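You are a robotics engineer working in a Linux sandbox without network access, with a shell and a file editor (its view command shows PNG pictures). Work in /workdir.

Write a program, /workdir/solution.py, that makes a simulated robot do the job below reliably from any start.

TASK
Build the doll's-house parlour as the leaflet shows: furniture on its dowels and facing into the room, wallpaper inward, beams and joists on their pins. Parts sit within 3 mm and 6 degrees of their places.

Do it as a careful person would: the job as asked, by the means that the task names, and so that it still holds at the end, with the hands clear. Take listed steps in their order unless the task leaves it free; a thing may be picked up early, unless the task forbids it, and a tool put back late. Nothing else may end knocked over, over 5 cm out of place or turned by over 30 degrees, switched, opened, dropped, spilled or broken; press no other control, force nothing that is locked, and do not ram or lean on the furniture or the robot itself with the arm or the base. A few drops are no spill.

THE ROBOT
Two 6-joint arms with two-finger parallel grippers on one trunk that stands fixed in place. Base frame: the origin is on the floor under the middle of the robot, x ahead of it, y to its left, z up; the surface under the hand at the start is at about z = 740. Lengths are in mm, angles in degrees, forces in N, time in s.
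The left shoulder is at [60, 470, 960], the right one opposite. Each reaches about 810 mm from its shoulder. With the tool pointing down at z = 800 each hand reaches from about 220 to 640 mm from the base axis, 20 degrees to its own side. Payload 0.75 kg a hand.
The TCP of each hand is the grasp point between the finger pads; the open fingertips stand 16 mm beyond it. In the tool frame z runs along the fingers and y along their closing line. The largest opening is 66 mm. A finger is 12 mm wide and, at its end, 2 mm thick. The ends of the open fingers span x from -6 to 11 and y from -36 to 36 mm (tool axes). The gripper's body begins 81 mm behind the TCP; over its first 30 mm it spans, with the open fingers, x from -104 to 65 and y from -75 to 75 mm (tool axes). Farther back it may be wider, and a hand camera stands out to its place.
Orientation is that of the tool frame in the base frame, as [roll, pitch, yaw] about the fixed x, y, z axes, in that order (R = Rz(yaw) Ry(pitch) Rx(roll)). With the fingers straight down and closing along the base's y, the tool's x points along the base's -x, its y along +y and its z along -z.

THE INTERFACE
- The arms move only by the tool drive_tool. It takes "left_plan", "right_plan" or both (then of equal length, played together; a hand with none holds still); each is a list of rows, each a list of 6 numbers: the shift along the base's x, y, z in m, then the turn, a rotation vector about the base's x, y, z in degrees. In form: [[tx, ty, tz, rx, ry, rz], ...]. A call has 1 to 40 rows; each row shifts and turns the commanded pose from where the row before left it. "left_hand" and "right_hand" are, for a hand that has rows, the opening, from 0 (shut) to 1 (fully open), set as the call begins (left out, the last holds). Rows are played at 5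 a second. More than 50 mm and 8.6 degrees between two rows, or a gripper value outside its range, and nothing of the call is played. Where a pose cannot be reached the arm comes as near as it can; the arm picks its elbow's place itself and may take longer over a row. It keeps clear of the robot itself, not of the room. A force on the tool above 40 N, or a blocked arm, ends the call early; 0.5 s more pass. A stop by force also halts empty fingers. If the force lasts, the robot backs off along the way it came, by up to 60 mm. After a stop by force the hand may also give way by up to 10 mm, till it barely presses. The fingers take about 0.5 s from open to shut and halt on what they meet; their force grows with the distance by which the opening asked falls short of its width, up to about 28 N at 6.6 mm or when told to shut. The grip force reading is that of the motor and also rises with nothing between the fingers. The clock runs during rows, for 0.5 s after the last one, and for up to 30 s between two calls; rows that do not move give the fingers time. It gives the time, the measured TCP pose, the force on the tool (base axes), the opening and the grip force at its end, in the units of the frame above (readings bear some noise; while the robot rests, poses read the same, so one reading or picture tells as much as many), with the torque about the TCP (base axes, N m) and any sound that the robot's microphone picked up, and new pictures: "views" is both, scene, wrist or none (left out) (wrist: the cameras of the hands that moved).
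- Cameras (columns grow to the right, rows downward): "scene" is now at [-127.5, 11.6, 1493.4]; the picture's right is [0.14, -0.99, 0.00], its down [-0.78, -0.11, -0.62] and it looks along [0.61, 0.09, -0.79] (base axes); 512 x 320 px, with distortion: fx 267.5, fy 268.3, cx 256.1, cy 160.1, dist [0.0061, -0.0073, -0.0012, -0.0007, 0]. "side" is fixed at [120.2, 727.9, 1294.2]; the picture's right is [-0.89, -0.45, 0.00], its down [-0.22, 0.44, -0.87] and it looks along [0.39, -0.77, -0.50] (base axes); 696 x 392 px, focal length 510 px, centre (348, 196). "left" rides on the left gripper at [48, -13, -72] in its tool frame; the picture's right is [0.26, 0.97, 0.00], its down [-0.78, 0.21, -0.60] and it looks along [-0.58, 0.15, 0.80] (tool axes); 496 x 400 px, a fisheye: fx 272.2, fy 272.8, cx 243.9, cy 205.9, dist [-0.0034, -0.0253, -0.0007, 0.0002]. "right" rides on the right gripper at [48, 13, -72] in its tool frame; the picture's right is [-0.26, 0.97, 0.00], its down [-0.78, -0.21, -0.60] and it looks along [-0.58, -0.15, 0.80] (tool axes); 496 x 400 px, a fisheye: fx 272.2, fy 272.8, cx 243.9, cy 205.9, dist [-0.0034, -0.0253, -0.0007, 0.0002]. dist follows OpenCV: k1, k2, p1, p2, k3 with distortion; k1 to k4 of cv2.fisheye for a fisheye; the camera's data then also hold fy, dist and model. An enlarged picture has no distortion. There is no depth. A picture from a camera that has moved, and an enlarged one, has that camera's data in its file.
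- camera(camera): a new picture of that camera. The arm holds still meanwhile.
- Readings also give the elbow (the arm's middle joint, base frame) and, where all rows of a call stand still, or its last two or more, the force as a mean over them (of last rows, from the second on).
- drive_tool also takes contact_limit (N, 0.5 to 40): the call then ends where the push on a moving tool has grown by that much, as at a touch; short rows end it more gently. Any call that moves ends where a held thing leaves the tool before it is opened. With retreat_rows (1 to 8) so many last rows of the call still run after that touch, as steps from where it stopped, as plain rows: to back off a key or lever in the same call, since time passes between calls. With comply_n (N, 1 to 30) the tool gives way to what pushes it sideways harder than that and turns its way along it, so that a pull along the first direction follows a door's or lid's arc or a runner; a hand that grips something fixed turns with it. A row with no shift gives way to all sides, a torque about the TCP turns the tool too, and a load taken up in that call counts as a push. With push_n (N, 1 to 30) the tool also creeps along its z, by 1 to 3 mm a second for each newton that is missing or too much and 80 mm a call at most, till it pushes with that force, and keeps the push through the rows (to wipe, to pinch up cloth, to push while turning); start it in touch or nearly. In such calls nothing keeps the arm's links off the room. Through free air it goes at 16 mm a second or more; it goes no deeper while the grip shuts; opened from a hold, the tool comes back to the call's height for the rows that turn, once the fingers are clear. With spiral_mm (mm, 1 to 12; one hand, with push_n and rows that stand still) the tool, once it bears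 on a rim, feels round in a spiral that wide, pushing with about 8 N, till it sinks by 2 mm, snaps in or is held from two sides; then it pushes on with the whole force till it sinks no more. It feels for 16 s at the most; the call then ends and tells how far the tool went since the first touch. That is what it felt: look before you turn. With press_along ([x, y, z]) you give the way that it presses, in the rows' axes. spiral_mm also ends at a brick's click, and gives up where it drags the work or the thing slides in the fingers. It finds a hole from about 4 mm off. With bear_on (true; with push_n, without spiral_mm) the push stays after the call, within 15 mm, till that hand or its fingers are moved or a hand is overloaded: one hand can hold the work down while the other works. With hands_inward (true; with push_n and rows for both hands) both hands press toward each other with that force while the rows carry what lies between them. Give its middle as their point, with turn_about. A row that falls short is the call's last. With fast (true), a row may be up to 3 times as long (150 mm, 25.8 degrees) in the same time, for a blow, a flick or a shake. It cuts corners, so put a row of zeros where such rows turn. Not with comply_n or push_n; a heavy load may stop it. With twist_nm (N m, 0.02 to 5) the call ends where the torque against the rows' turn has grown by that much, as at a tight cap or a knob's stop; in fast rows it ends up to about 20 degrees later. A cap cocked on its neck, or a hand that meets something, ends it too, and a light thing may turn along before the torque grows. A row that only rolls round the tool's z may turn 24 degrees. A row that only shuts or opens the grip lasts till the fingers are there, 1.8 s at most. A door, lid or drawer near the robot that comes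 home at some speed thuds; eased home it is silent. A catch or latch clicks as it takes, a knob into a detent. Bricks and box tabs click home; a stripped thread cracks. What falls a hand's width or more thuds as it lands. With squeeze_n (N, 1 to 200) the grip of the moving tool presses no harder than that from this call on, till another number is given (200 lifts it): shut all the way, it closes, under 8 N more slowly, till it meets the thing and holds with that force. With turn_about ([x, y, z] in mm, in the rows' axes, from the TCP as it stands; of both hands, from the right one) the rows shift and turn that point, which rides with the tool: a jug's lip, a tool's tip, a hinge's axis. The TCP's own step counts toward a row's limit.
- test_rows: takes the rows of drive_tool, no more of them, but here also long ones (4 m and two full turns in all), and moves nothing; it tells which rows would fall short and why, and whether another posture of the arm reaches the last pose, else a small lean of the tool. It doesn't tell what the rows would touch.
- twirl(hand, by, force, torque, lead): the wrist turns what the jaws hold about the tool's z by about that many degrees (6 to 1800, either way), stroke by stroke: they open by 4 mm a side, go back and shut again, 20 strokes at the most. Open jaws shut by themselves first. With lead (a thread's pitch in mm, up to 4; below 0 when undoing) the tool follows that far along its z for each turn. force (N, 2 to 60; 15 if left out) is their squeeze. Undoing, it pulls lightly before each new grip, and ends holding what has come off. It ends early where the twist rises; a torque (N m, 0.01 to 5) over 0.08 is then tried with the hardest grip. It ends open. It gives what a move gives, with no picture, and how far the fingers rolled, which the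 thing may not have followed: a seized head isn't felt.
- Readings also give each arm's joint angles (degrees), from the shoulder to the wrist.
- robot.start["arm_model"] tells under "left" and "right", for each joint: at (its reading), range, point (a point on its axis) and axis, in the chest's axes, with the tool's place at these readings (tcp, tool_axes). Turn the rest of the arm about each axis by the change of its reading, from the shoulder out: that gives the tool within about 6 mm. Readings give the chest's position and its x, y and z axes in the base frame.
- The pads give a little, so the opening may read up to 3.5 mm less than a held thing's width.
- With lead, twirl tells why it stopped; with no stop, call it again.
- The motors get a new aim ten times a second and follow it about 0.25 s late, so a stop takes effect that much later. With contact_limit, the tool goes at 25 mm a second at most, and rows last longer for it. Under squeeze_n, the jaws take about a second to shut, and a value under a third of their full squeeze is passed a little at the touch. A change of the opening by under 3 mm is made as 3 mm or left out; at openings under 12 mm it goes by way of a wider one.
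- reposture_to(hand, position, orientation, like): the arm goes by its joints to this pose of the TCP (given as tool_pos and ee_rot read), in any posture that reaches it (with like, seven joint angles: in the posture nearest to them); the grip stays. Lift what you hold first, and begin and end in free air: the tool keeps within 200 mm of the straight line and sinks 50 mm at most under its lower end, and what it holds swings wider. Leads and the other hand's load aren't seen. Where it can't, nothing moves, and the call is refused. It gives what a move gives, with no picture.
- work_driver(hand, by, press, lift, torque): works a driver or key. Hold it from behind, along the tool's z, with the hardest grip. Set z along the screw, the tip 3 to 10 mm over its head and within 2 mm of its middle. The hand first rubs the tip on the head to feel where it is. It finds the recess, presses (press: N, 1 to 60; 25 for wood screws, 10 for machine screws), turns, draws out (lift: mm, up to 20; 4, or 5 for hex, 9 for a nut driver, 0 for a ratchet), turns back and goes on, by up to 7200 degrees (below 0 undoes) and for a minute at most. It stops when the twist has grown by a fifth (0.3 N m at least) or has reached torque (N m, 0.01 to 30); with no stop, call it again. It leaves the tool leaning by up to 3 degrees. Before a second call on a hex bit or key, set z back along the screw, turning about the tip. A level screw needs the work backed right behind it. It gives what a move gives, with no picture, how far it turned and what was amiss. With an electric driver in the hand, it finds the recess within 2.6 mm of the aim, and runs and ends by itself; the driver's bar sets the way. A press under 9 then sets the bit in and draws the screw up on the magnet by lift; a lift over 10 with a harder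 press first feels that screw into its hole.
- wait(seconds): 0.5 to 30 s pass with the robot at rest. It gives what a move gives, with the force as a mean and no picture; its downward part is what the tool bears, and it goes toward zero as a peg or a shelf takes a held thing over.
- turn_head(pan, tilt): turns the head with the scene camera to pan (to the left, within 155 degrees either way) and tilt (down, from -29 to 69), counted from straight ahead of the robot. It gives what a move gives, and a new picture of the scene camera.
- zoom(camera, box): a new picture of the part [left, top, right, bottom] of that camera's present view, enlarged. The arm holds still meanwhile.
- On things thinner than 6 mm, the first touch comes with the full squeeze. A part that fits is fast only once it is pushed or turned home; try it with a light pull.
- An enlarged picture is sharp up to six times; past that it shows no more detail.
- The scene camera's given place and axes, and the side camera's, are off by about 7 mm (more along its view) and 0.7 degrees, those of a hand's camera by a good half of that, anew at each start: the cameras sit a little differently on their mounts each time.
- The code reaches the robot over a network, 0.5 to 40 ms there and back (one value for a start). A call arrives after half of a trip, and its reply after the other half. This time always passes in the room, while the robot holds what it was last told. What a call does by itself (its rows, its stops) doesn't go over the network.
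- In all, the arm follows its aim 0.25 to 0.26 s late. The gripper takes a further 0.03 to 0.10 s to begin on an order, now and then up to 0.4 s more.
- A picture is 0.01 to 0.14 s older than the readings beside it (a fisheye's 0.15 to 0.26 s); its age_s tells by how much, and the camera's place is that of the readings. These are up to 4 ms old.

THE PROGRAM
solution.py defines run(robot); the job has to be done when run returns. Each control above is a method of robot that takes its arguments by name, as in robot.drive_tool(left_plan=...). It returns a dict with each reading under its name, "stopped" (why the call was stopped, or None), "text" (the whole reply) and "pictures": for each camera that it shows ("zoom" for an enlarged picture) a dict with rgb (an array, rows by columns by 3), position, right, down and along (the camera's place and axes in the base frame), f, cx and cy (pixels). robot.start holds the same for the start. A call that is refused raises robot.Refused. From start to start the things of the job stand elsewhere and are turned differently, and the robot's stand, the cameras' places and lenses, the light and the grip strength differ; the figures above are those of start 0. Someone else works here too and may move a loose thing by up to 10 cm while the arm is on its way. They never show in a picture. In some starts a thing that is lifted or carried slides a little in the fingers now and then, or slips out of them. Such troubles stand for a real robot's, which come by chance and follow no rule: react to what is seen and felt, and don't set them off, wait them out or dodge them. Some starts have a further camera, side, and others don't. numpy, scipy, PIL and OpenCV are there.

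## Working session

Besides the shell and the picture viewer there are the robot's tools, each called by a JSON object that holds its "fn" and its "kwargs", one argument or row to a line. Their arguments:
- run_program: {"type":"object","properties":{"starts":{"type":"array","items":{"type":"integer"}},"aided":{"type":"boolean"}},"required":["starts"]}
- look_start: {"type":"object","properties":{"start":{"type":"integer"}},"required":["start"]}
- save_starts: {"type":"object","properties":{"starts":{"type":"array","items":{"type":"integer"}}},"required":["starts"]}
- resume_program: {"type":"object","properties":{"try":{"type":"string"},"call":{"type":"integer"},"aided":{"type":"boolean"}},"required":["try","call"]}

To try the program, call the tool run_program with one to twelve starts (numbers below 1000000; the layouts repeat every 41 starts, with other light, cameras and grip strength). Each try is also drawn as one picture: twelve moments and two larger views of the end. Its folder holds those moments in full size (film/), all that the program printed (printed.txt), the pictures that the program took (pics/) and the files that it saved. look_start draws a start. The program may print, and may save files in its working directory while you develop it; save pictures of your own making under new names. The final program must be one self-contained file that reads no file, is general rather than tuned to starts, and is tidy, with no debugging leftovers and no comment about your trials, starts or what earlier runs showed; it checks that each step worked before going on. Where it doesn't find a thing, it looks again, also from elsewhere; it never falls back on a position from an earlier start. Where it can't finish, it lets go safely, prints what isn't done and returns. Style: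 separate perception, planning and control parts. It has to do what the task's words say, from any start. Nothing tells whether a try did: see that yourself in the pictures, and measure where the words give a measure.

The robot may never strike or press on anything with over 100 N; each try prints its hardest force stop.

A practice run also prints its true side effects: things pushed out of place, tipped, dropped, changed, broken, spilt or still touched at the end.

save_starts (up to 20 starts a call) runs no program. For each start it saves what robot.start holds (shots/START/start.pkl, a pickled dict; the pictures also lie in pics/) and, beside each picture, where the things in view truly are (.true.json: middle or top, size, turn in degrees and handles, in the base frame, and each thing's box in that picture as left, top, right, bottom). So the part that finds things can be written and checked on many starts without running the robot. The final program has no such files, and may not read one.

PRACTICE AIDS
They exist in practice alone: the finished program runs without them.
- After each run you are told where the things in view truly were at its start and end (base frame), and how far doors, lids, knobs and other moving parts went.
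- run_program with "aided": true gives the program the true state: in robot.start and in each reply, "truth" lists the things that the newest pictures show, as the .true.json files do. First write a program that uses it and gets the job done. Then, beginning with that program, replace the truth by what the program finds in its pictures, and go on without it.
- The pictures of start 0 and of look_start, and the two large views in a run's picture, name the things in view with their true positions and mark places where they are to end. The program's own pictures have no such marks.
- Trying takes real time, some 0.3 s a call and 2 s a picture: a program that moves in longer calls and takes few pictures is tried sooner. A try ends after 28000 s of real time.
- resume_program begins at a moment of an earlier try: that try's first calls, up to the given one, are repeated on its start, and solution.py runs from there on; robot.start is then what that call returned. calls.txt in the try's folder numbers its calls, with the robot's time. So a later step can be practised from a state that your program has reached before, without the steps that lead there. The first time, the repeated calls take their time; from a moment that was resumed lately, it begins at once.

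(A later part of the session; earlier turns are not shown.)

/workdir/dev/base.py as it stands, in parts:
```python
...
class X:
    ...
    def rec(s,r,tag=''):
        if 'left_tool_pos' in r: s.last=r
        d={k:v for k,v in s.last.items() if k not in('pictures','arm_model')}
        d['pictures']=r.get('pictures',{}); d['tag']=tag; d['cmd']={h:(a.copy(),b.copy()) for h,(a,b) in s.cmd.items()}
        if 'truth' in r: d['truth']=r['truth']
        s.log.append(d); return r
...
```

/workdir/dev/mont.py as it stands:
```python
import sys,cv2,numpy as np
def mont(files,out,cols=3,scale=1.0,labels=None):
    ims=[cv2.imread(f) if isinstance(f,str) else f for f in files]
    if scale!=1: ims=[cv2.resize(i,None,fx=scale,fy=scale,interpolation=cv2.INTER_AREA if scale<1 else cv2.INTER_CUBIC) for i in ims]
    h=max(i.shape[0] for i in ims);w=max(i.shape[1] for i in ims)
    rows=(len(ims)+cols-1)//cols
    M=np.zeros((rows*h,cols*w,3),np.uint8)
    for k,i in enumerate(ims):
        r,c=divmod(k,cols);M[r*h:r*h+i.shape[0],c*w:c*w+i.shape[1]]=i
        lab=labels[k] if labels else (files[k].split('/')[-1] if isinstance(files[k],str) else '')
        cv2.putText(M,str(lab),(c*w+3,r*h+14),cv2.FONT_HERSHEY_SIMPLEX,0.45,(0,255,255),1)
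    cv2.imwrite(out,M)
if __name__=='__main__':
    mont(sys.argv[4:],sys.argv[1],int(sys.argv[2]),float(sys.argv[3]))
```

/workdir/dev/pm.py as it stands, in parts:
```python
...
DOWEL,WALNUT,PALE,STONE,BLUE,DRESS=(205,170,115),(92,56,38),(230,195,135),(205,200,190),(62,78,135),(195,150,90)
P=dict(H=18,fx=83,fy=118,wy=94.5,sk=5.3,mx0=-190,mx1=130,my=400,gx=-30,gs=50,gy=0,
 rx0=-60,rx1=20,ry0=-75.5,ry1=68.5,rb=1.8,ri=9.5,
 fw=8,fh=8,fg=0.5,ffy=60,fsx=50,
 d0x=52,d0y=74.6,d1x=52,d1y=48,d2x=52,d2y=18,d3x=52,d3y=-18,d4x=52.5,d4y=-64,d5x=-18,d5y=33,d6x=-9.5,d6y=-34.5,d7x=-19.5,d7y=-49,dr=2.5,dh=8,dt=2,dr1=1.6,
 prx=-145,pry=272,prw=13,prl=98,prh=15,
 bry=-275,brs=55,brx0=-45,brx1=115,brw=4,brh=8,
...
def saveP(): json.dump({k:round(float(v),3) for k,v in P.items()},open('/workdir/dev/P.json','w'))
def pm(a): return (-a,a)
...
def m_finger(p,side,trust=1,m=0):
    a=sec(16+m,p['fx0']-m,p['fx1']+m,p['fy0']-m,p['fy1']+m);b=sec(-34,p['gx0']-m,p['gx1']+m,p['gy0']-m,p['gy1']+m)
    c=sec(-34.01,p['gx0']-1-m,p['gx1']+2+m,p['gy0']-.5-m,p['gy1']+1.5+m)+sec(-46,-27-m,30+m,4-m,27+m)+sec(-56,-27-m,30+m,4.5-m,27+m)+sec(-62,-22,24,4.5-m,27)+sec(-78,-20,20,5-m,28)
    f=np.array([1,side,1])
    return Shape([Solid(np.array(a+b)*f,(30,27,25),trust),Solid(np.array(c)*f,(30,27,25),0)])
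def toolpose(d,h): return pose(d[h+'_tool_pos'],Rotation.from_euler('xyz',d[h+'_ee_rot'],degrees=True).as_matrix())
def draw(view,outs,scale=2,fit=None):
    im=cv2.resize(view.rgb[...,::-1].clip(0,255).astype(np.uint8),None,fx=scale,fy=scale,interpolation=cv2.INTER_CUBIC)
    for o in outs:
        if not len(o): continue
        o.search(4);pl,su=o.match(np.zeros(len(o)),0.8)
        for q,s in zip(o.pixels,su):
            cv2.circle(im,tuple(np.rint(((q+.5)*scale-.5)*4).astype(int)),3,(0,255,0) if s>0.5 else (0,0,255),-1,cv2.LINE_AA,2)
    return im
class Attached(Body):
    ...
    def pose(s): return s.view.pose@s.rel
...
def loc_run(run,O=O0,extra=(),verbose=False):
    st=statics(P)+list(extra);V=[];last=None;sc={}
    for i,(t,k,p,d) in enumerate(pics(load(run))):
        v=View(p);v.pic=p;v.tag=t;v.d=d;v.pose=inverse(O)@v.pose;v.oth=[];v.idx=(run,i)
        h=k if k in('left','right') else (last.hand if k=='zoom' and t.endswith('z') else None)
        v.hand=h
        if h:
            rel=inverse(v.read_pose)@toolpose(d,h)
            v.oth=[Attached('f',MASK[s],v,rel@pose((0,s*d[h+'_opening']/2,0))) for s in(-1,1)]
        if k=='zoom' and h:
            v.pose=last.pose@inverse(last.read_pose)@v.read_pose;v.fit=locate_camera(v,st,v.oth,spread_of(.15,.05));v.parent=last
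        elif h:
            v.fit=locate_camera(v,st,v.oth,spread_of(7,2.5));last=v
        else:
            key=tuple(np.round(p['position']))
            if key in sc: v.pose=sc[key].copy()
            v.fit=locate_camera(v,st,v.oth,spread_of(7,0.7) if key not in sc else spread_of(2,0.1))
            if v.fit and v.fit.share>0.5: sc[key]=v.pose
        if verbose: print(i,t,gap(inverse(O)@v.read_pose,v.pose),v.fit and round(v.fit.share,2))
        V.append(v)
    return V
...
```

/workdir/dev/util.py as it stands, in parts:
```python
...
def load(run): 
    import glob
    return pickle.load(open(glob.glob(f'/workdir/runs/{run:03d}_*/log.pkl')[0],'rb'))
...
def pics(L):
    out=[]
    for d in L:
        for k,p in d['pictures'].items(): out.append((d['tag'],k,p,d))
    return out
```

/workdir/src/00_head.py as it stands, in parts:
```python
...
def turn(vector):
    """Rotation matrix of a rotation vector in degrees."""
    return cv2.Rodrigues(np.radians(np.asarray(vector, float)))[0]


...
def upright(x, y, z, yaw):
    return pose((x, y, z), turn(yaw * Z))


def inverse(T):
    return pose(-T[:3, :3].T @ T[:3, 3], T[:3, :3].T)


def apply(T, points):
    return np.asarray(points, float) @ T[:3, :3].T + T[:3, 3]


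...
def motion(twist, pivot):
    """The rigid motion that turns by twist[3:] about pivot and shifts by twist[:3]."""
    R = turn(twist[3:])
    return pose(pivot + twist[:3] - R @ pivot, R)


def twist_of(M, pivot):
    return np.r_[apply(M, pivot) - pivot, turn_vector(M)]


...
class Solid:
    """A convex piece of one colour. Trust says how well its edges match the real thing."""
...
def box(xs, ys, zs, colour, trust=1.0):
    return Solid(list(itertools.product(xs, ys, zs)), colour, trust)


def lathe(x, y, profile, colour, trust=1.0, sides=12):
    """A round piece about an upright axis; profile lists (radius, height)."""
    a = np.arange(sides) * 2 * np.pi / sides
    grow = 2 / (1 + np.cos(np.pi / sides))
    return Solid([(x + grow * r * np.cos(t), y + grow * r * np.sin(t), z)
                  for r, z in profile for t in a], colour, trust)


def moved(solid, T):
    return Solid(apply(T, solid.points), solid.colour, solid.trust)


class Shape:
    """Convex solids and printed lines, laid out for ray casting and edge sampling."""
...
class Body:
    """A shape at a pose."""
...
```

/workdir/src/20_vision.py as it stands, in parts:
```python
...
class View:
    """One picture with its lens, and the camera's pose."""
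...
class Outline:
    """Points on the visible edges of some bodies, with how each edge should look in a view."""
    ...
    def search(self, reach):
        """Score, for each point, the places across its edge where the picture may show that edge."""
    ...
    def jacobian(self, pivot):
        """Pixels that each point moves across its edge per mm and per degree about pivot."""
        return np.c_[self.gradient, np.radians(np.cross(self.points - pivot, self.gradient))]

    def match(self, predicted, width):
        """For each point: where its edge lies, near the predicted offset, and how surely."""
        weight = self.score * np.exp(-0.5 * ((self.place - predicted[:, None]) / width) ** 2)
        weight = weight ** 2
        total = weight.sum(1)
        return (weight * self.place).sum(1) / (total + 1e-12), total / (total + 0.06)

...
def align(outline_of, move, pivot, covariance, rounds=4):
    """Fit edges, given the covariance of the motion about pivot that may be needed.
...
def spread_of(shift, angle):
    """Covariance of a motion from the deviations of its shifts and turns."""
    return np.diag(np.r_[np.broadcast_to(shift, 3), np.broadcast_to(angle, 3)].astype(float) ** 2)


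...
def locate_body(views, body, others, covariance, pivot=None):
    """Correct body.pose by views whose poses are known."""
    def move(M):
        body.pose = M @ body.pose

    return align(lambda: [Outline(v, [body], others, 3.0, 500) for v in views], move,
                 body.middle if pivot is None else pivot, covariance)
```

View /workdir/v/m.png

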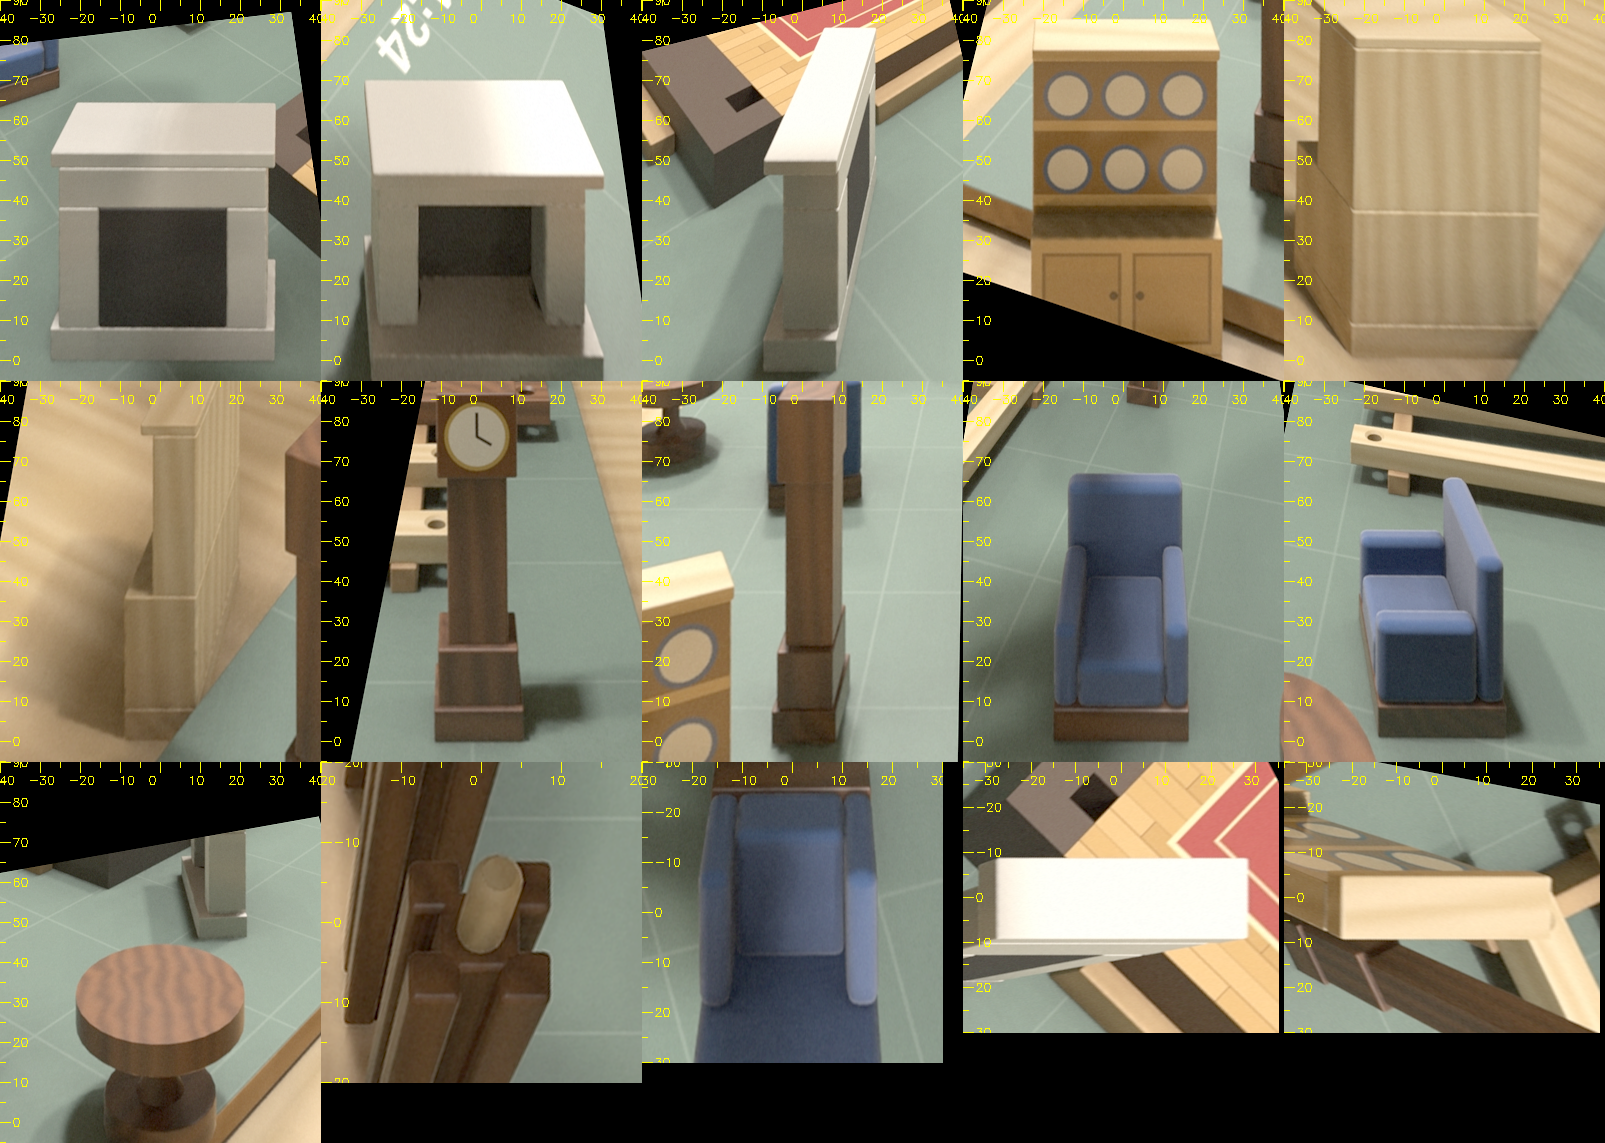

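View /workdir/v/m2.png

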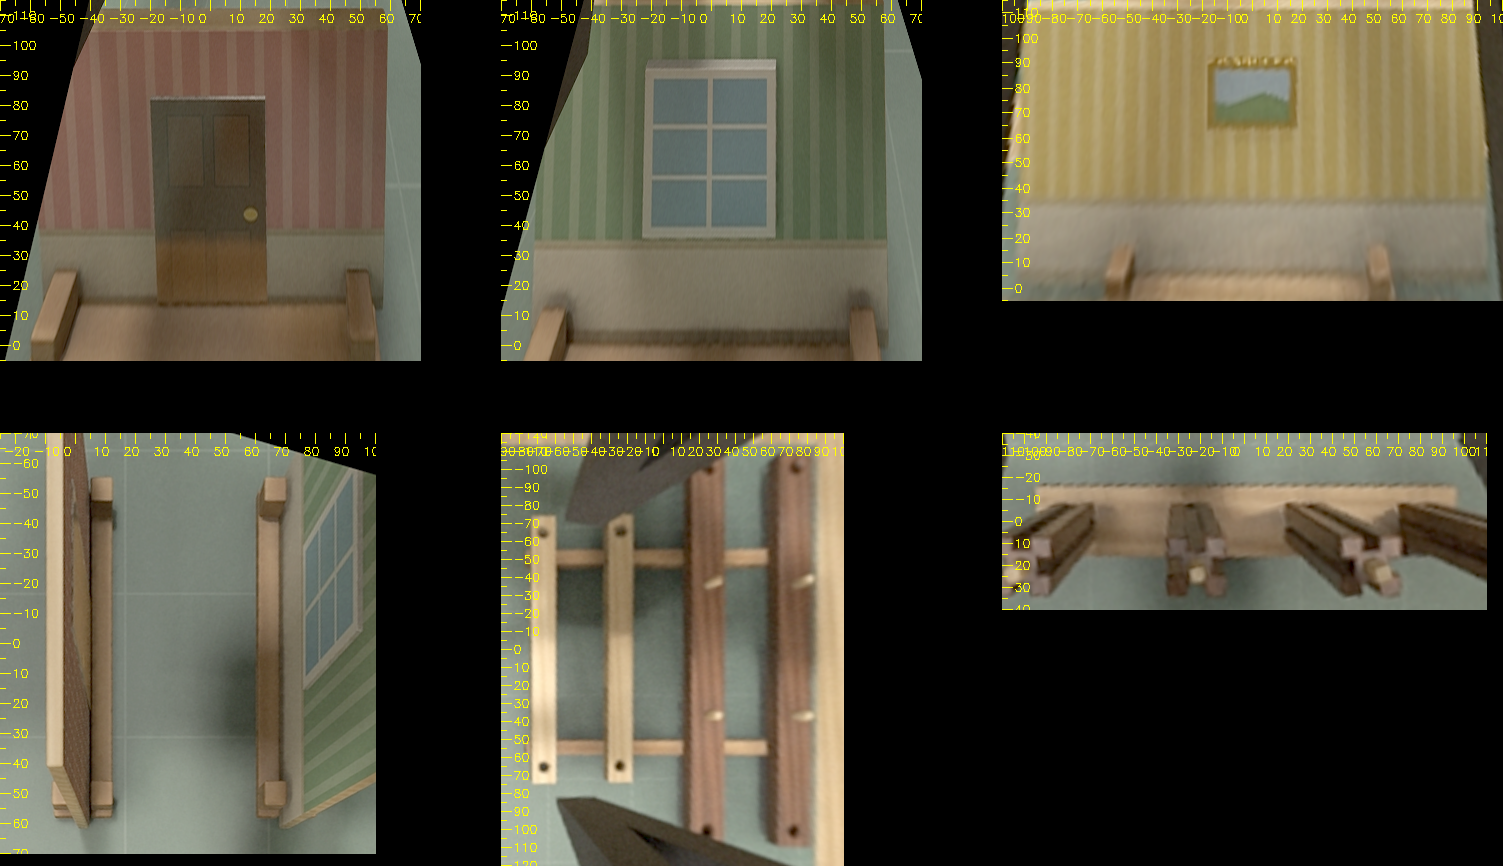

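```bash
cd /workdir/dev; cat >> pm.py <<'E'
for k,v in dict(fb=8,fpi=16,fpo=26,fpy=-5,fl=38,fm=48,fH=52,fW=28,fD=9,fby=7,
  dW=23,dD=9,dz1=36,dz2=76,dH=79,dy1=-2,dy2=-5,
  cW=11,cD=8,cb=8,cpw=10,cpy0=-7,cpy1=7,cz1=23,ctw=7.5,cty0=-5,cty1=6,cz2=66,chw=10,chy0=-7,chy1=7,cH=85,cdz=76,cdr=8,
  aW=17,aD=16,ab=8,asw=11,asy=9,asz=20,aaz=29,aH=44,ar=1.5,aW2=17,aD2=16,aD3=16,
  tr0=14,tb=8,tr1=5,tz=27,tr2=21,tH=33,
  pW=9,ps=2.7,pc=5,pB=110,pr=3,pr1=2,pH=10,pt=2,
  wT=2,wH=108,wL=94.5,wS=59.5,wdado=35,dow=19,doh=80,dot=1,wiw=22,wi0=35,wi1=93,wit=2.5,piw=18,pi0=63,pi1=89,pit=2,
  bL=109,bW=9,bH=10,bp=36,bpr=2.5,bpH=9,bhr=3.6,jL=74,jW=6.5,jH=9,jhr=3.2,prx0=-145,pry0=272).items(): P.setdefault(k,v)
def disc(x,y,z,r,c,trust=.5): return moved(lathe(0,0,[(r,0),(r,.05)],c,trust,12),pose((x,y,z),turn(90*X)))
def cushion(xs,ys,zs,r,c):
    pts=[]
    for k in range(3):
        pts+=list(itertools.product(*[(lo,hi) if j==k else (lo+r,hi-r) for j,(lo,hi) in enumerate((xs,ys,zs))]))
    return Solid(pts,c,.6)
def m_fire(p): return Shape([box(pm(p['fW']),pm(p['fD']),(0,p['fb']),STONE),box(pm(p['fW']),pm(p['fD']),(p['fm'],p['fH']),STONE),
   box(pm(p['fpo']),(p['fpy'],p['fD']-.01),(p['fl'],p['fm']),STONE),box(pm(p['fpi']),(p['fby'],p['fD']-.02),(p['fb'],p['fl']),(35,32,30))]+
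   [box(s*np.array([p['fpi'],p['fpo']]),(p['fpy'],p['fD']-.01),(p['fb'],p['fl']),STONE) for s in(-1,1)])
def m_dresser(p): return Shape([box(pm(p['dW']),pm(p['dD']),(0,p['dz1']),DRESS),box(pm(p['dW']),(p['dy1'],p['dD']),(p['dz1'],p['dz2']),DRESS),box(pm(p['dW']),(p['dy2'],p['dD']),(p['dz2'],p['dH']),DRESS)]+
   [box(pm(p['dW']-.1),(p['dy1']-.02,p['dy1']),(p['dz1'],p['dz2']),(150,100,45),.3)]+[disc(x,p['dy1']-.02,z,5,(215,195,160),.4) for x in(-14.5,0,14.5) for z in(47.5,66)])
def m_clock(p): return Shape([box(pm(p['cW']),pm(p['cD']),(0,p['cb']),WALNUT),box(pm(p['cpw']),(p['cpy0'],p['cpy1']),(p['cb'],p['cz1']),WALNUT),box(pm(p['ctw']),(p['cty0'],p['cty1']),(p['cz1'],p['cz2']),WALNUT),box(pm(p['chw']),(p['chy0'],p['chy1']),(p['cz2'],p['cH']),WALNUT),disc(0,p['chy0'],p['cdz'],p['cdr'],(215,195,150))])
def m_chair(p):
    r=p['ar']
    return Shape([box(pm(p['aW']),pm(p['aD']),(0,p['ab']),WALNUT),cushion(pm(p['asw']),(-p['aD3'],p['asy']),(p['ab']-r,p['asz']),r,BLUE),cushion(pm(p['aW2']),(p['asy'],p['aD2']),(p['ab']-r,p['aH']),r,BLUE)]+
      [cushion(sorted(s*np.array([p['asw'],p['aW2']])),(-p['aD3'],p['asy']),(p['ab']-r,p['aaz']),r,BLUE) for s in(-1,1)])
def m_table(p): return Shape([lathe(0,0,[(p['tr0'],0),(p['tr0'],p['tb'])],WALNUT,1,24),lathe(0,0,[(p['tr1'],p['tb']),(p['tr1'],p['tz'])],WALNUT),lathe(0,0,[(p['tr2'],p['tz']),(p['tr2'],p['tH'])],(120,72,48),1,24)])
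def m_post(p):
    B=p['pB']
    return Shape([box(pm(p['pc']),pm(p['pc']),(0,B),WALNUT,.3),lathe(0,0,[(p['pr'],B),(p['pr'],B+p['pH']-p['pt']),(p['pr1'],B+p['pH'])],DOWEL)]+[box(a*np.array([p['ps'],p['pW']]),b*np.array([p['ps'],p['pW']]),(0,B+.01),WALNUT) for a in(-1,1) for b in(-1,1)])
def wall(p,L,c,extra):
    T=p['wT']
    return Shape([box(pm(L),pm(T),(0,p['wH']),(220,185,125)),box(pm(L+.01),(-T-.02,-T),(p['wdado'],p['wH']+.01),c),box(pm(L+.01),(-T-.02,-T),(-.01,p['wdado']),(200,190,165))]+extra)
def m_door(p): return wall(p,p['wS'],(160,95,85),[box(pm(p['dow']),(-p['wT']-p['dot'],-p['wT']),(0.1,p['doh']),(95,62,30))])
def m_window(p): return wall(p,p['wS'],(105,135,80),[box(pm(p['wiw']),(-p['wT']-p['wit'],-p['wT']),(p['wi0'],p['wi1']),(205,200,185))]+[box(pm(p['wiw']-3),(-p['wT']-p['wit']-.02,-p['wT']),(p['wi0']+3.5,p['wi1']-3.5),(120,150,165),.4)])
def m_long(p): return wall(p,p['wL'],(190,160,65),[box(pm(p['piw']),(-p['wT']-p['pit'],-p['wT']),(p['pi0'],p['pi1']),(170,125,35),.5),box(pm(p['piw']-2.5),(-p['wT']-p['pit']-.02,-p['wT']),(p['pi0']+2.5,p['pi1']-2.5),(125,150,135),.4)])
def m_beam(p):
    H=p['bH']
    return Shape([box(pm(p['bL']),pm(p['bW']),(0,H),(110,64,44))]+[lathe(s*p['bp'],0,[(p['bpr'],H),(p['bpr'],H+p['bpH']-2),(1.6,H+p['bpH'])],DOWEL,.6) for s in(-1,1)]+[lathe(s*100,0,[(p['bhr'],H),(p['bhr'],H+.05)],(35,22,18),.4) for s in(-1,1)])
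def m_joist(p):
    H=p['jH']
    return Shape([box(pm(p['jL']),pm(p['jW']),(0,H),PALE)]+[lathe(s*65,0,[(p['jhr'],H),(p['jhr'],H+.05)],(85,60,35),.4) for s in(-1,1)])
def T0(x,y,z,yaw): return upright(x-560,y-20,z-750,yaw)
PARTS0=[('fire',m_fire,T0(436,-81,750,46)),('dresser',m_dresser,T0(442,-399,740,26)),('clock',m_clock,T0(468,-332,750,-90)),('table',m_table,T0(380,-183,750,-89)),('chair',m_chair,T0(444,-211,750,-165)),
 ('long',m_long,T0(655,292,750,-90)),('window',m_window,T0(587,292,750,-90)),('door',m_door,T0(515,292,750,-90)),('beam0',m_beam,T0(614,-255,758,-90)),('beam1',m_beam,T0(662,-255,758,-90)),('joist0',m_joist,T0(523,-255,758,-90)),('joist1',m_joist,T0(566,-256,758,-90))]+[(f'post{k}',m_post,T0(415,214+52*k,765,-90)) for k in range(4)]
STAT=[('mat',m_mat),('floor',m_floor),('pr',m_prack),('br',m_brack),('wr',m_wrack)]
E
python3 - <<'E'
import json
json.dump(dict(w0=-45.5,w1=26,w2=94,wg=3.5,ww=7,wl=55,wb0=47,wb1=55,wbw=7,prw=15,prl=96,brs=52.5),open('P.json','w'))
E
cat > ba.py <<'E'
from pm import *
import scipy.sparse as sp, scipy.sparse.linalg as spl
class Rec(dict):
    def __init__(s,d): super().__init__(d); s.used=set()
    def __getitem__(s,k): s.used.add(k); return dict.__getitem__(s,k)
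def derivs(fn,free):
    """vertex and line derivatives by parameter"""
    r=Rec(P);S=fn(r);out={}
    import pm as M
    for k in r.used&set(free):
        q=dict(P);q[k]+=0.01
        keep=M.Shape
        class Light:
            def __init__(s,solids,lines=()): s.points=np.vstack([a.points for a in solids]);s.lines=np.array(lines,float).reshape(-1,2,3)
        M.Shape=Light
        try: S2=fn(q)
        finally: M.Shape=keep
        out[k]=((S2.points-S.points)/.01,(S2.lines-S.lines)/.01)
    return S,out
def bundle(V,items,free,width,pri,show=True,psig=1.0):
    """items: list of [name,fn,pose,cov or None]"""
    free=list(free);idx={k:i for i,k in enumerate(free)};n=len(free)
    D={}
    for it in items:
        if it[1] not in D: D[it[1]]=derivs(it[1],free)
    B=[Body(it[0],D[it[1]][0],it[2]) for it in items]
    bo={j:n+6*j for j in range(len(items))};n+=6*len(items);co=n;n+=6*len(V)
    Hm=np.zeros((n,n));g=np.zeros(n);tot=[]
    for vi,v in enumerate(V):
        o=Outline(v,B,v.oth,3.0,2500)
        if len(o)<20: continue
        w=width*(1 if v.focal[0]<600 else 1.6)
        o.search(int(3*w+3));pl,su=o.match(np.zeros(len(o)),w)
        J=np.zeros((len(o),co+6));J[:,co:]=-o.jacobian(v.pose[:3,3])
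        for j,b in enumerate(B):
            m=np.flatnonzero(o.owner==j)
            if not len(m): continue
            J[m,bo[j]:bo[j]+6]=o.jacobian(b.pose[:3,3])[m]
            e=o.source[m,0].astype(int);t=o.source[m,1:]
            for k,(dp,dl) in D[items[j][1]][1].items():
                d=np.zeros((len(m),3));a=e>=0
                d[a]=dp[b.shape.edges[e[a],0]]*(1-t[a])+dp[b.shape.edges[e[a],1]]*t[a]
                if (~a).any(): d[~a]=dl[-1-e[~a],0]*(1-t[~a])+dl[-1-e[~a],1]*t[~a]
                J[m,idx[k]]=((d@b.pose[:3,:3].T)*o.gradient[m]).sum(1)
        W=su*o.trust/(w*w);ii=np.r_[np.arange(co),co+6*vi+np.arange(6)]
        Hm[np.ix_(ii,ii)]+=J.T@(J*W[:,None]);g[ii]+=J.T@(W*pl);tot.append((su.sum(),len(o),(su*pl**2).sum()))
    info=np.diag(Hm)[:len(free)].copy()
    pr=np.zeros(n);pr[:len(free)]=1/psig**2
    for j,it in enumerate(items): pr[bo[j]:bo[j]+6]=1e8 if it[3] is None else 1/np.array(it[3],float)**2
    pr[co:]=np.tile([1/9]*3+[1]*3,len(V))
    x=np.linalg.solve(Hm+np.diag(pr),g)
    for k in free: P[k]+=x[idx[k]]
    for j,it in enumerate(items): it[2]=motion(x[bo[j]:bo[j]+6],it[2][:3,3])@it[2]
    for vi,v in enumerate(V): v.pose=motion(x[co+6*vi:co+6*vi+6],v.pose[:3,3])@v.pose
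    t=np.sum(tot,0);print('share %.3f rms %.3f maxstep %.2f'%(t[0]/t[1],np.sqrt(t[2]/t[0]),np.abs(x[:len(free)]).max()))
    return dict(zip(free,info)),B
E
cat > f3.py <<'E'
from ba import *
import pickle
V=[v for r in(6,8) for v in loc_run(r) if v.fit and v.fit.count>60 and v.tag not in('grip','side','head')]
print(len(V))
e=1e-4
items=[[n,f,np.eye(4),None] for n,f in STAT]
for n,f,T in PARTS0:
    c=[2,2,e,e,e,2]
    if n in('long','window','door'): c=[2,2,e,e,2,1]
    if n.startswith('post'): c=[1,1,1,.5,.5,2]
    if n[:4] in('beam','jois'): c=[2,2,.5,e,e,1]
    if n=='table': c[5]=e
    items.append([n,f,T,c])
B=[Body(i[0],i[1](P),i[2]) for i in items]
for b,it in zip(B[5:],items[5:]):
    if b.name in('long','window','door'):
        f=locate_body([v for v in V if v.tag.startswith('wa')],b,[o for o in B if o is not b],np.diag(np.array(it[3])**2),b.pose[:3,3]);it[2]=b.pose
free=[k for k in P if k not in('fx0','fx1','fy0','fy1','gx0','gx1','gy0','gy1','gs','pB')]
for w in(2.5,2,1.5,1.2,1,0.8,.8):
    info,B=bundle(V,items,free,w,None)
print(' '.join(f"{k}={P[k]:.2f}"+('?' if info[k]<20 else '') for k in free))
for it in items[5:]: print(it[0],it[2][:3,3],Rotation.from_matrix(it[2][:3,:3]).as_euler('xyz',degrees=True))
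saveP();pickle.dump(([(i[0],i[2]) for i in items],{v.idx:v.pose for v in V}),open('ba.pkl','wb'))
sel=[(6,24),(6,26),(6,28),(6,30),(6,32),(6,38),(8,8),(8,12),(8,16),(8,26),(8,32),(8,34)]
mont([draw(v,[Outline(v,B,v.oth,5)],1) for v in V if v.idx in sel],'/workdir/v/m.png',4,0.8)
E
time python3 f3.py
```

```text
63
share 0.755 rms 1.211 maxstep 2.25
share 0.753 rms 0.785 maxstep 0.92
share 0.737 rms 0.581 maxstep 0.80
share 0.724 rms 0.486 maxstep 0.54
share 0.712 rms 0.430 maxstep 0.30
share 0.695 rms 0.383 maxstep 0.24
share 0.696 rms 0.373 maxstep 0.18
H=17.85 fx=83.11 fy=118.04 wy=94.78 sk=5.20 mx0=-190.03 mx1=129.14 my=399.85 gx=-30.55 gy=-0.42 rx0=-59.92 rx1=19.82 ry0=-75.97 ry1=68.47 rb=1.89 ri=10.28 fw=7.90 fh=7.48 fg=1.02 ffy=59.91 fsx=50.02 d0x=51.87? d0y=73.87? d1x=52.03? d1y=47.87? d2x=52.00 d2y=17.82 d3x=52.09? d3y=-18.25? d4x=52.93? d4y=-63.27? d5x=-18.11 d5y=32.04 d6x=-8.94 d6y=-34.63 d7x=-19.26 d7y=-49.36 dr=2.45 dh=6.57 dt=1.32 dr1=1.58 prx=-145.02 pry=272.02 prw=15.95 prl=95.96 prh=13.95 bry=-275.19 brs=54.83 brx0=-45.05 brx1=113.88? brw=3.93 brh=7.78 w0=-45.16 w1=24.76 w2=94.82 wry=272.03 wg=2.96 ww=6.94 wl=55.79 wh=5.34 wb0=46.17 wb1=53.81 wbh=17.31 wbw=6.89 fb=8.26 fpi=16.00 fpo=25.95 fpy=-4.92 fl=38.22 fm=48.28 fH=51.71 fW=27.99 fD=8.94 fby=6.41 dW=23.01 dD=8.90 dz1=36.12 dz2=76.20 dH=78.88 dy1=-1.80 dy2=-4.84 cW=10.86 cD=7.75 cb=7.72 cpw=9.94 cpy0=-6.64 cpy1=6.61 cz1=22.00 ctw=7.40 cty0=-5.22 cty1=6.16 cz2=64.35 chw=9.91 chy0=-6.81 chy1=6.75 cH=84.83 cdz=74.45 cdr=7.58 aW=16.85 aD=15.81 ab=9.24 asw=11.02 asy=9.23 asz=18.62 aaz=27.91 aH=43.83 ar=1.50 aW2=16.80 aD2=15.83 aD3=15.73 tr0=13.64 tb=7.87 tr1=5.59 tz=25.97 tr2=20.95 tH=33.06 pW=8.70 ps=2.79 pc=4.84 pr=2.97 pr1=2.04 pH=10.97 pt=1.28 wT=1.97 wH=107.48 wL=94.32 wS=59.19 wdado=32.86 dow=18.82 doh=82.49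 dot=0.50 wiw=21.93 wi0=34.17 wi1=89.80 wit=1.46 piw=17.80 pi0=61.85 pi1=87.62 pit=1.48 bL=108.75 bW=8.98 bH=9.38 bp=35.99 bpr=2.34 bpH=9.39 bhr=3.60 jL=73.96 jW=6.50 jH=8.59 jhr=2.93 prx0=-145.00? pry0=272.00?
fire [-124.05 -101.03    0.  ] [-0.    0.   46.01]
dresser [-118.15 -418.84  -10.  ] [-0.    0.   26.43]
clock [ -92.18 -352.04    0.  ] [ -0.    -0.   -91.19]
table [-180.11 -203.07    0.  ] [  0.   0. -89.]
chair [-116.16 -230.97    0.  ] [   0.     -0.   -165.37]
long [ 94.9  272.11   0.  ] [ -2.12   0.   -90.01]
window [ 24.95 271.96   0.  ] [ -2.12  -0.   -89.99]
door [-45.04 272.01   0.  ] [  2.34   0.01 -89.97]
beam0 [  53.88 -274.92    8.22] [ -0.    -0.   -89.98]
beam1 [ 101.85 -275.01    8.1 ] [  0.     0.   -89.99]
joist0 [ -36.66 -275.05    8.23] [  0.    -0.   -90.22]
joist1 [   5.84 -275.79    8.2 ] [  0.    -0.   -90.03]
post0 [-145.19  193.98   14.14] [ -0.15  -0.   -90.08]
post1 [-145.17  246.05   14.57] [ -0.09   0.16 -90.32]
post2 [-145.22  297.94   14.09] [ -0.14  -0.   -90.01]
post3 [-145.18  350.04   14.24] [ -0.14   0.04 -90.53]
real	0m54.211s
user	1m37.302s
sys	0m0.910s
```

View /workdir/v/m.png

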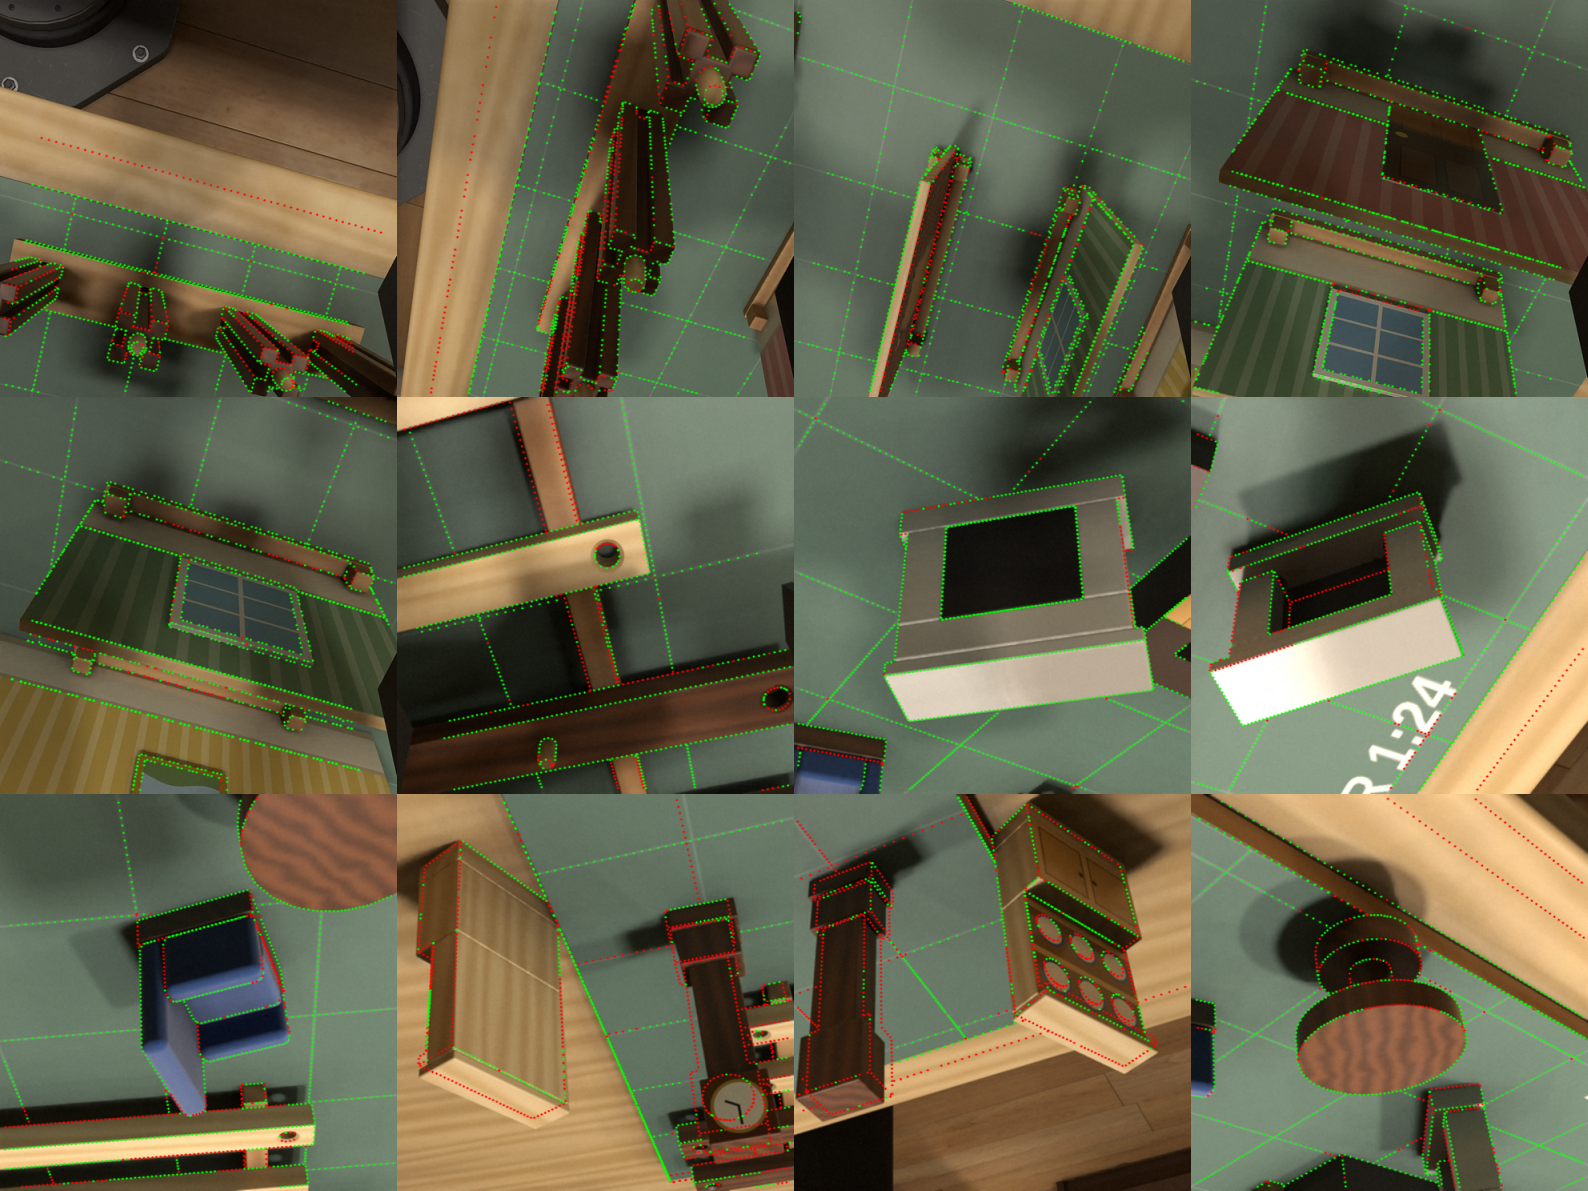

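```bash
cd /workdir/dev; cat > f4.py <<'E'
from ba import *
import pickle
FK=['fx0','fx1','fy0','fy1','gx0','gx1','gy0','gy1']
groups=[]
def mk(p,d,h):
    v=View(p);v.pose=inverse(toolpose(d,h))@v.read_pose;v.op=d[h+'_opening'];v.pic=p;return v
R7=pics(load(7))
groups.append(([mk(p,d,'left') for t,k,p,d in R7[:10]],4,.4));groups.append(([mk(p,d,'right') for t,k,p,d in R7[10:20]],4,.4))
R8=pics(load(8))
for i in(0,2,3,5): groups.append(([mk(R8[i][2],R8[i][3],'left')],8,2.5))
for s in range(1,30):
    d=pickle.load(open(f'../shots/{s}/start.pkl','rb'))
    for h in('left','right'): groups.append(([mk(d['pictures'][h],d,h)],4,.4))
def fingers(v,S): return [Body('f',S[s],pose((0,s*v.op/2,0))) for s in(-1,1)]
tot=[np.eye(4) for g in groups]
for it,w in enumerate((0,2,1.5,1,1,0,1,.8,.8)):
    D={s:derivs(lambda p:m_finger(p,s),FK) for s in(-1,1)};S={s:D[s][0] for s in D}
    if w==0:
        for gi,(vs,a,b) in enumerate(groups):
            def move(M):
                for v in vs: v.pose=inverse(M)@v.pose
                tot[gi]=inverse(M)@tot[gi]
            k=1 if it==0 else .3
            f=align(lambda:[Outline(v,fingers(v,S)) for v in vs],move,vs[0].pose[:3,3].copy() if b<1 else np.zeros(3),spread_of(a*k,b*k))
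        continue
    n=8+6*len(groups);Hm=np.zeros((n,n));g=np.zeros(n);T=[]
    for gi,(vs,a,b) in enumerate(groups):
        piv=vs[0].pose[:3,3].copy() if b<1 else np.zeros(3);ii=np.r_[np.arange(8),8+6*gi+np.arange(6)]
        for v in vs:
            B=fingers(v,S);o=Outline(v,B,(),3);o.search(int(3*w+3));pl,su=o.match(np.zeros(len(o)),w)
            J=np.zeros((len(o),14));J[:,8:]=-o.jacobian(piv)
            for j,s in enumerate((-1,1)):
                m=o.owner==j;e=o.source[m,0].astype(int);t=o.source[m,1:]
                for k,(dp,_) in D[s][1].items(): J[m,FK.index(k)]=((dp[S[s].edges[e,0]]*(1-t)+dp[S[s].edges[e,1]]*t)*o.gradient[m]).sum(1)
            W=su*o.trust/w**2*np.where(o.points[:,2]>-28,1,0)*np.where(np.isnan(o.step[:,0]),1,.2)
            Hm[np.ix_(ii,ii)]+=J.T@(J*W[:,None]);g[ii]+=J.T@(W*pl);T.append((su.sum(),len(o),(su*pl**2).sum()))
        pr=1/np.array([a]*3+[b]*3,float)**2;Hm[ii[8:],ii[8:]]+=pr;g[ii[8:]]-=pr*twist_of(tot[gi],apply(inverse(tot[gi]),piv))
    x=np.linalg.solve(Hm+1e-2*np.eye(n),g)
    for i,k in enumerate(FK): P[k]+=x[i]
    for gi,(vs,a,b) in enumerate(groups):
        M=motion(x[8+6*gi:14+6*gi],vs[0].pose[:3,3].copy() if b<1 else np.zeros(3));tot[gi]=M@tot[gi]
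        for v in vs: v.pose=M@v.pose
    t=np.sum(T,0);print('share %.3f rms %.3f'%(t[0]/t[1],np.sqrt(t[2]/t[0])),{k:round(P[k],2) for k in FK})
E_=np.array([twist_of(tot[gi],apply(inverse(tot[gi]),g[0][0].pose[:3,3])) for gi,g in enumerate(groups)])
print(E_[:6]);print('left',E_[6::2].mean(0),E_[6::2].std(0));print('right',E_[7::2].mean(0),E_[7::2].std(0))
saveP()
S={s:m_finger(P,s) for s in(-1,1)}
vs=[groups[0][0][1],groups[0][0][5],groups[1][0][1],groups[0][0][7],groups[3][0][0],groups[4][0][0]]
mont([gam(draw(v,[Outline(v,fingers(v,S),(),5)],1)) for v in vs],'/workdir/v/m.png',3)
E
time python3 f4.py
```

```text
share 0.770 rms 0.686 {'fx0': np.float64(-0.82), 'fx1': np.float64(9.48), 'fy0': np.float64(-0.56), 'fy1': np.float64(1.16), 'gx0': np.float64(-17.74), 'gx1': np.float64(19.6), 'gy0': np.float64(3.73), 'gy1': np.float64(22.07)}
share 0.758 rms 0.542 {'fx0': np.float64(-0.83), 'fx1': np.float64(9.3), 'fy0': np.float64(-0.38), 'fy1': np.float64(1.2), 'gx0': np.float64(-17.73), 'gx1': np.float64(19.38), 'gy0': np.float64(4.02), 'gy1': np.float64(22.48)}
share 0.726 rms 0.418 {'fx0': np.float64(-0.92), 'fx1': np.float64(9.1), 'fy0': np.float64(-0.28), 'fy1': np.float64(1.23), 'gx0': np.float64(-17.87), 'gx1': np.float64(19.15), 'gy0': np.float64(4.19), 'gy1': np.float64(22.69)}
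share 0.732 rms 0.389 {'fx0': np.float64(-1.0), 'fx1': np.float64(8.99), 'fy0': np.float64(-0.2), 'fy1': np.float64(1.25), 'gx0': np.float64(-18.08), 'gx1': np.float64(18.98), 'gy0': np.float64(4.33), 'gy1': np.float64(22.91)}
share 0.738 rms 0.371 {'fx0': np.float64(-1.07), 'fx1': np.float64(8.91), 'fy0': np.float64(-0.14), 'fy1': np.float64(1.31), 'gx0': np.float64(-18.35), 'gx1': np.float64(18.85), 'gy0': np.float64(4.49), 'gy1': np.float64(23.18)}
share 0.717 rms 0.343 {'fx0': np.float64(-1.09), 'fx1': np.float64(8.89), 'fy0': np.float64(-0.12), 'fy1': np.float64(1.35), 'gx0': np.float64(-18.52), 'gx1': np.float64(18.78), 'gy0': np.float64(4.59), 'gy1': np.float64(23.34)}
share 0.714 rms 0.341 {'fx0': np.float64(-1.1), 'fx1': np.float64(8.87), 'fy0': np.float64(-0.11), 'fy1': np.float64(1.39), 'gx0': np.float64(-18.67), 'gx1': np.float64(18.74), 'gy0': np.float64(4.67), 'gy1': np.float64(23.45)}
[[ -2.93   1.04   0.19  -0.48  -0.45   0.17]
 [  3.76   2.93   2.46  -0.27  -0.36   0.24]
 [ 21.64 -10.96  19.25  -2.89  -2.31  -1.26]
 [ -0.12 -28.78  26.55  -1.6   -2.35  -2.98]
 [  1.49  -8.62 -56.02  -5.63  -2.72  -0.11]
 [-13.82   3.94  56.64   4.01   5.7   -0.84]]
left [ 0.36  0.71 -0.33 -0.13  0.03 -0.06] [3.21 2.66 3.22 0.23 0.2  0.27]
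right [-0.42 -0.4   0.19 -0.1   0.02 -0.01] [3.36 2.47 3.4  0.21 0.27 0.34]
real	0m9.368s
user	0m12.694s
sys	0m0.501s
```

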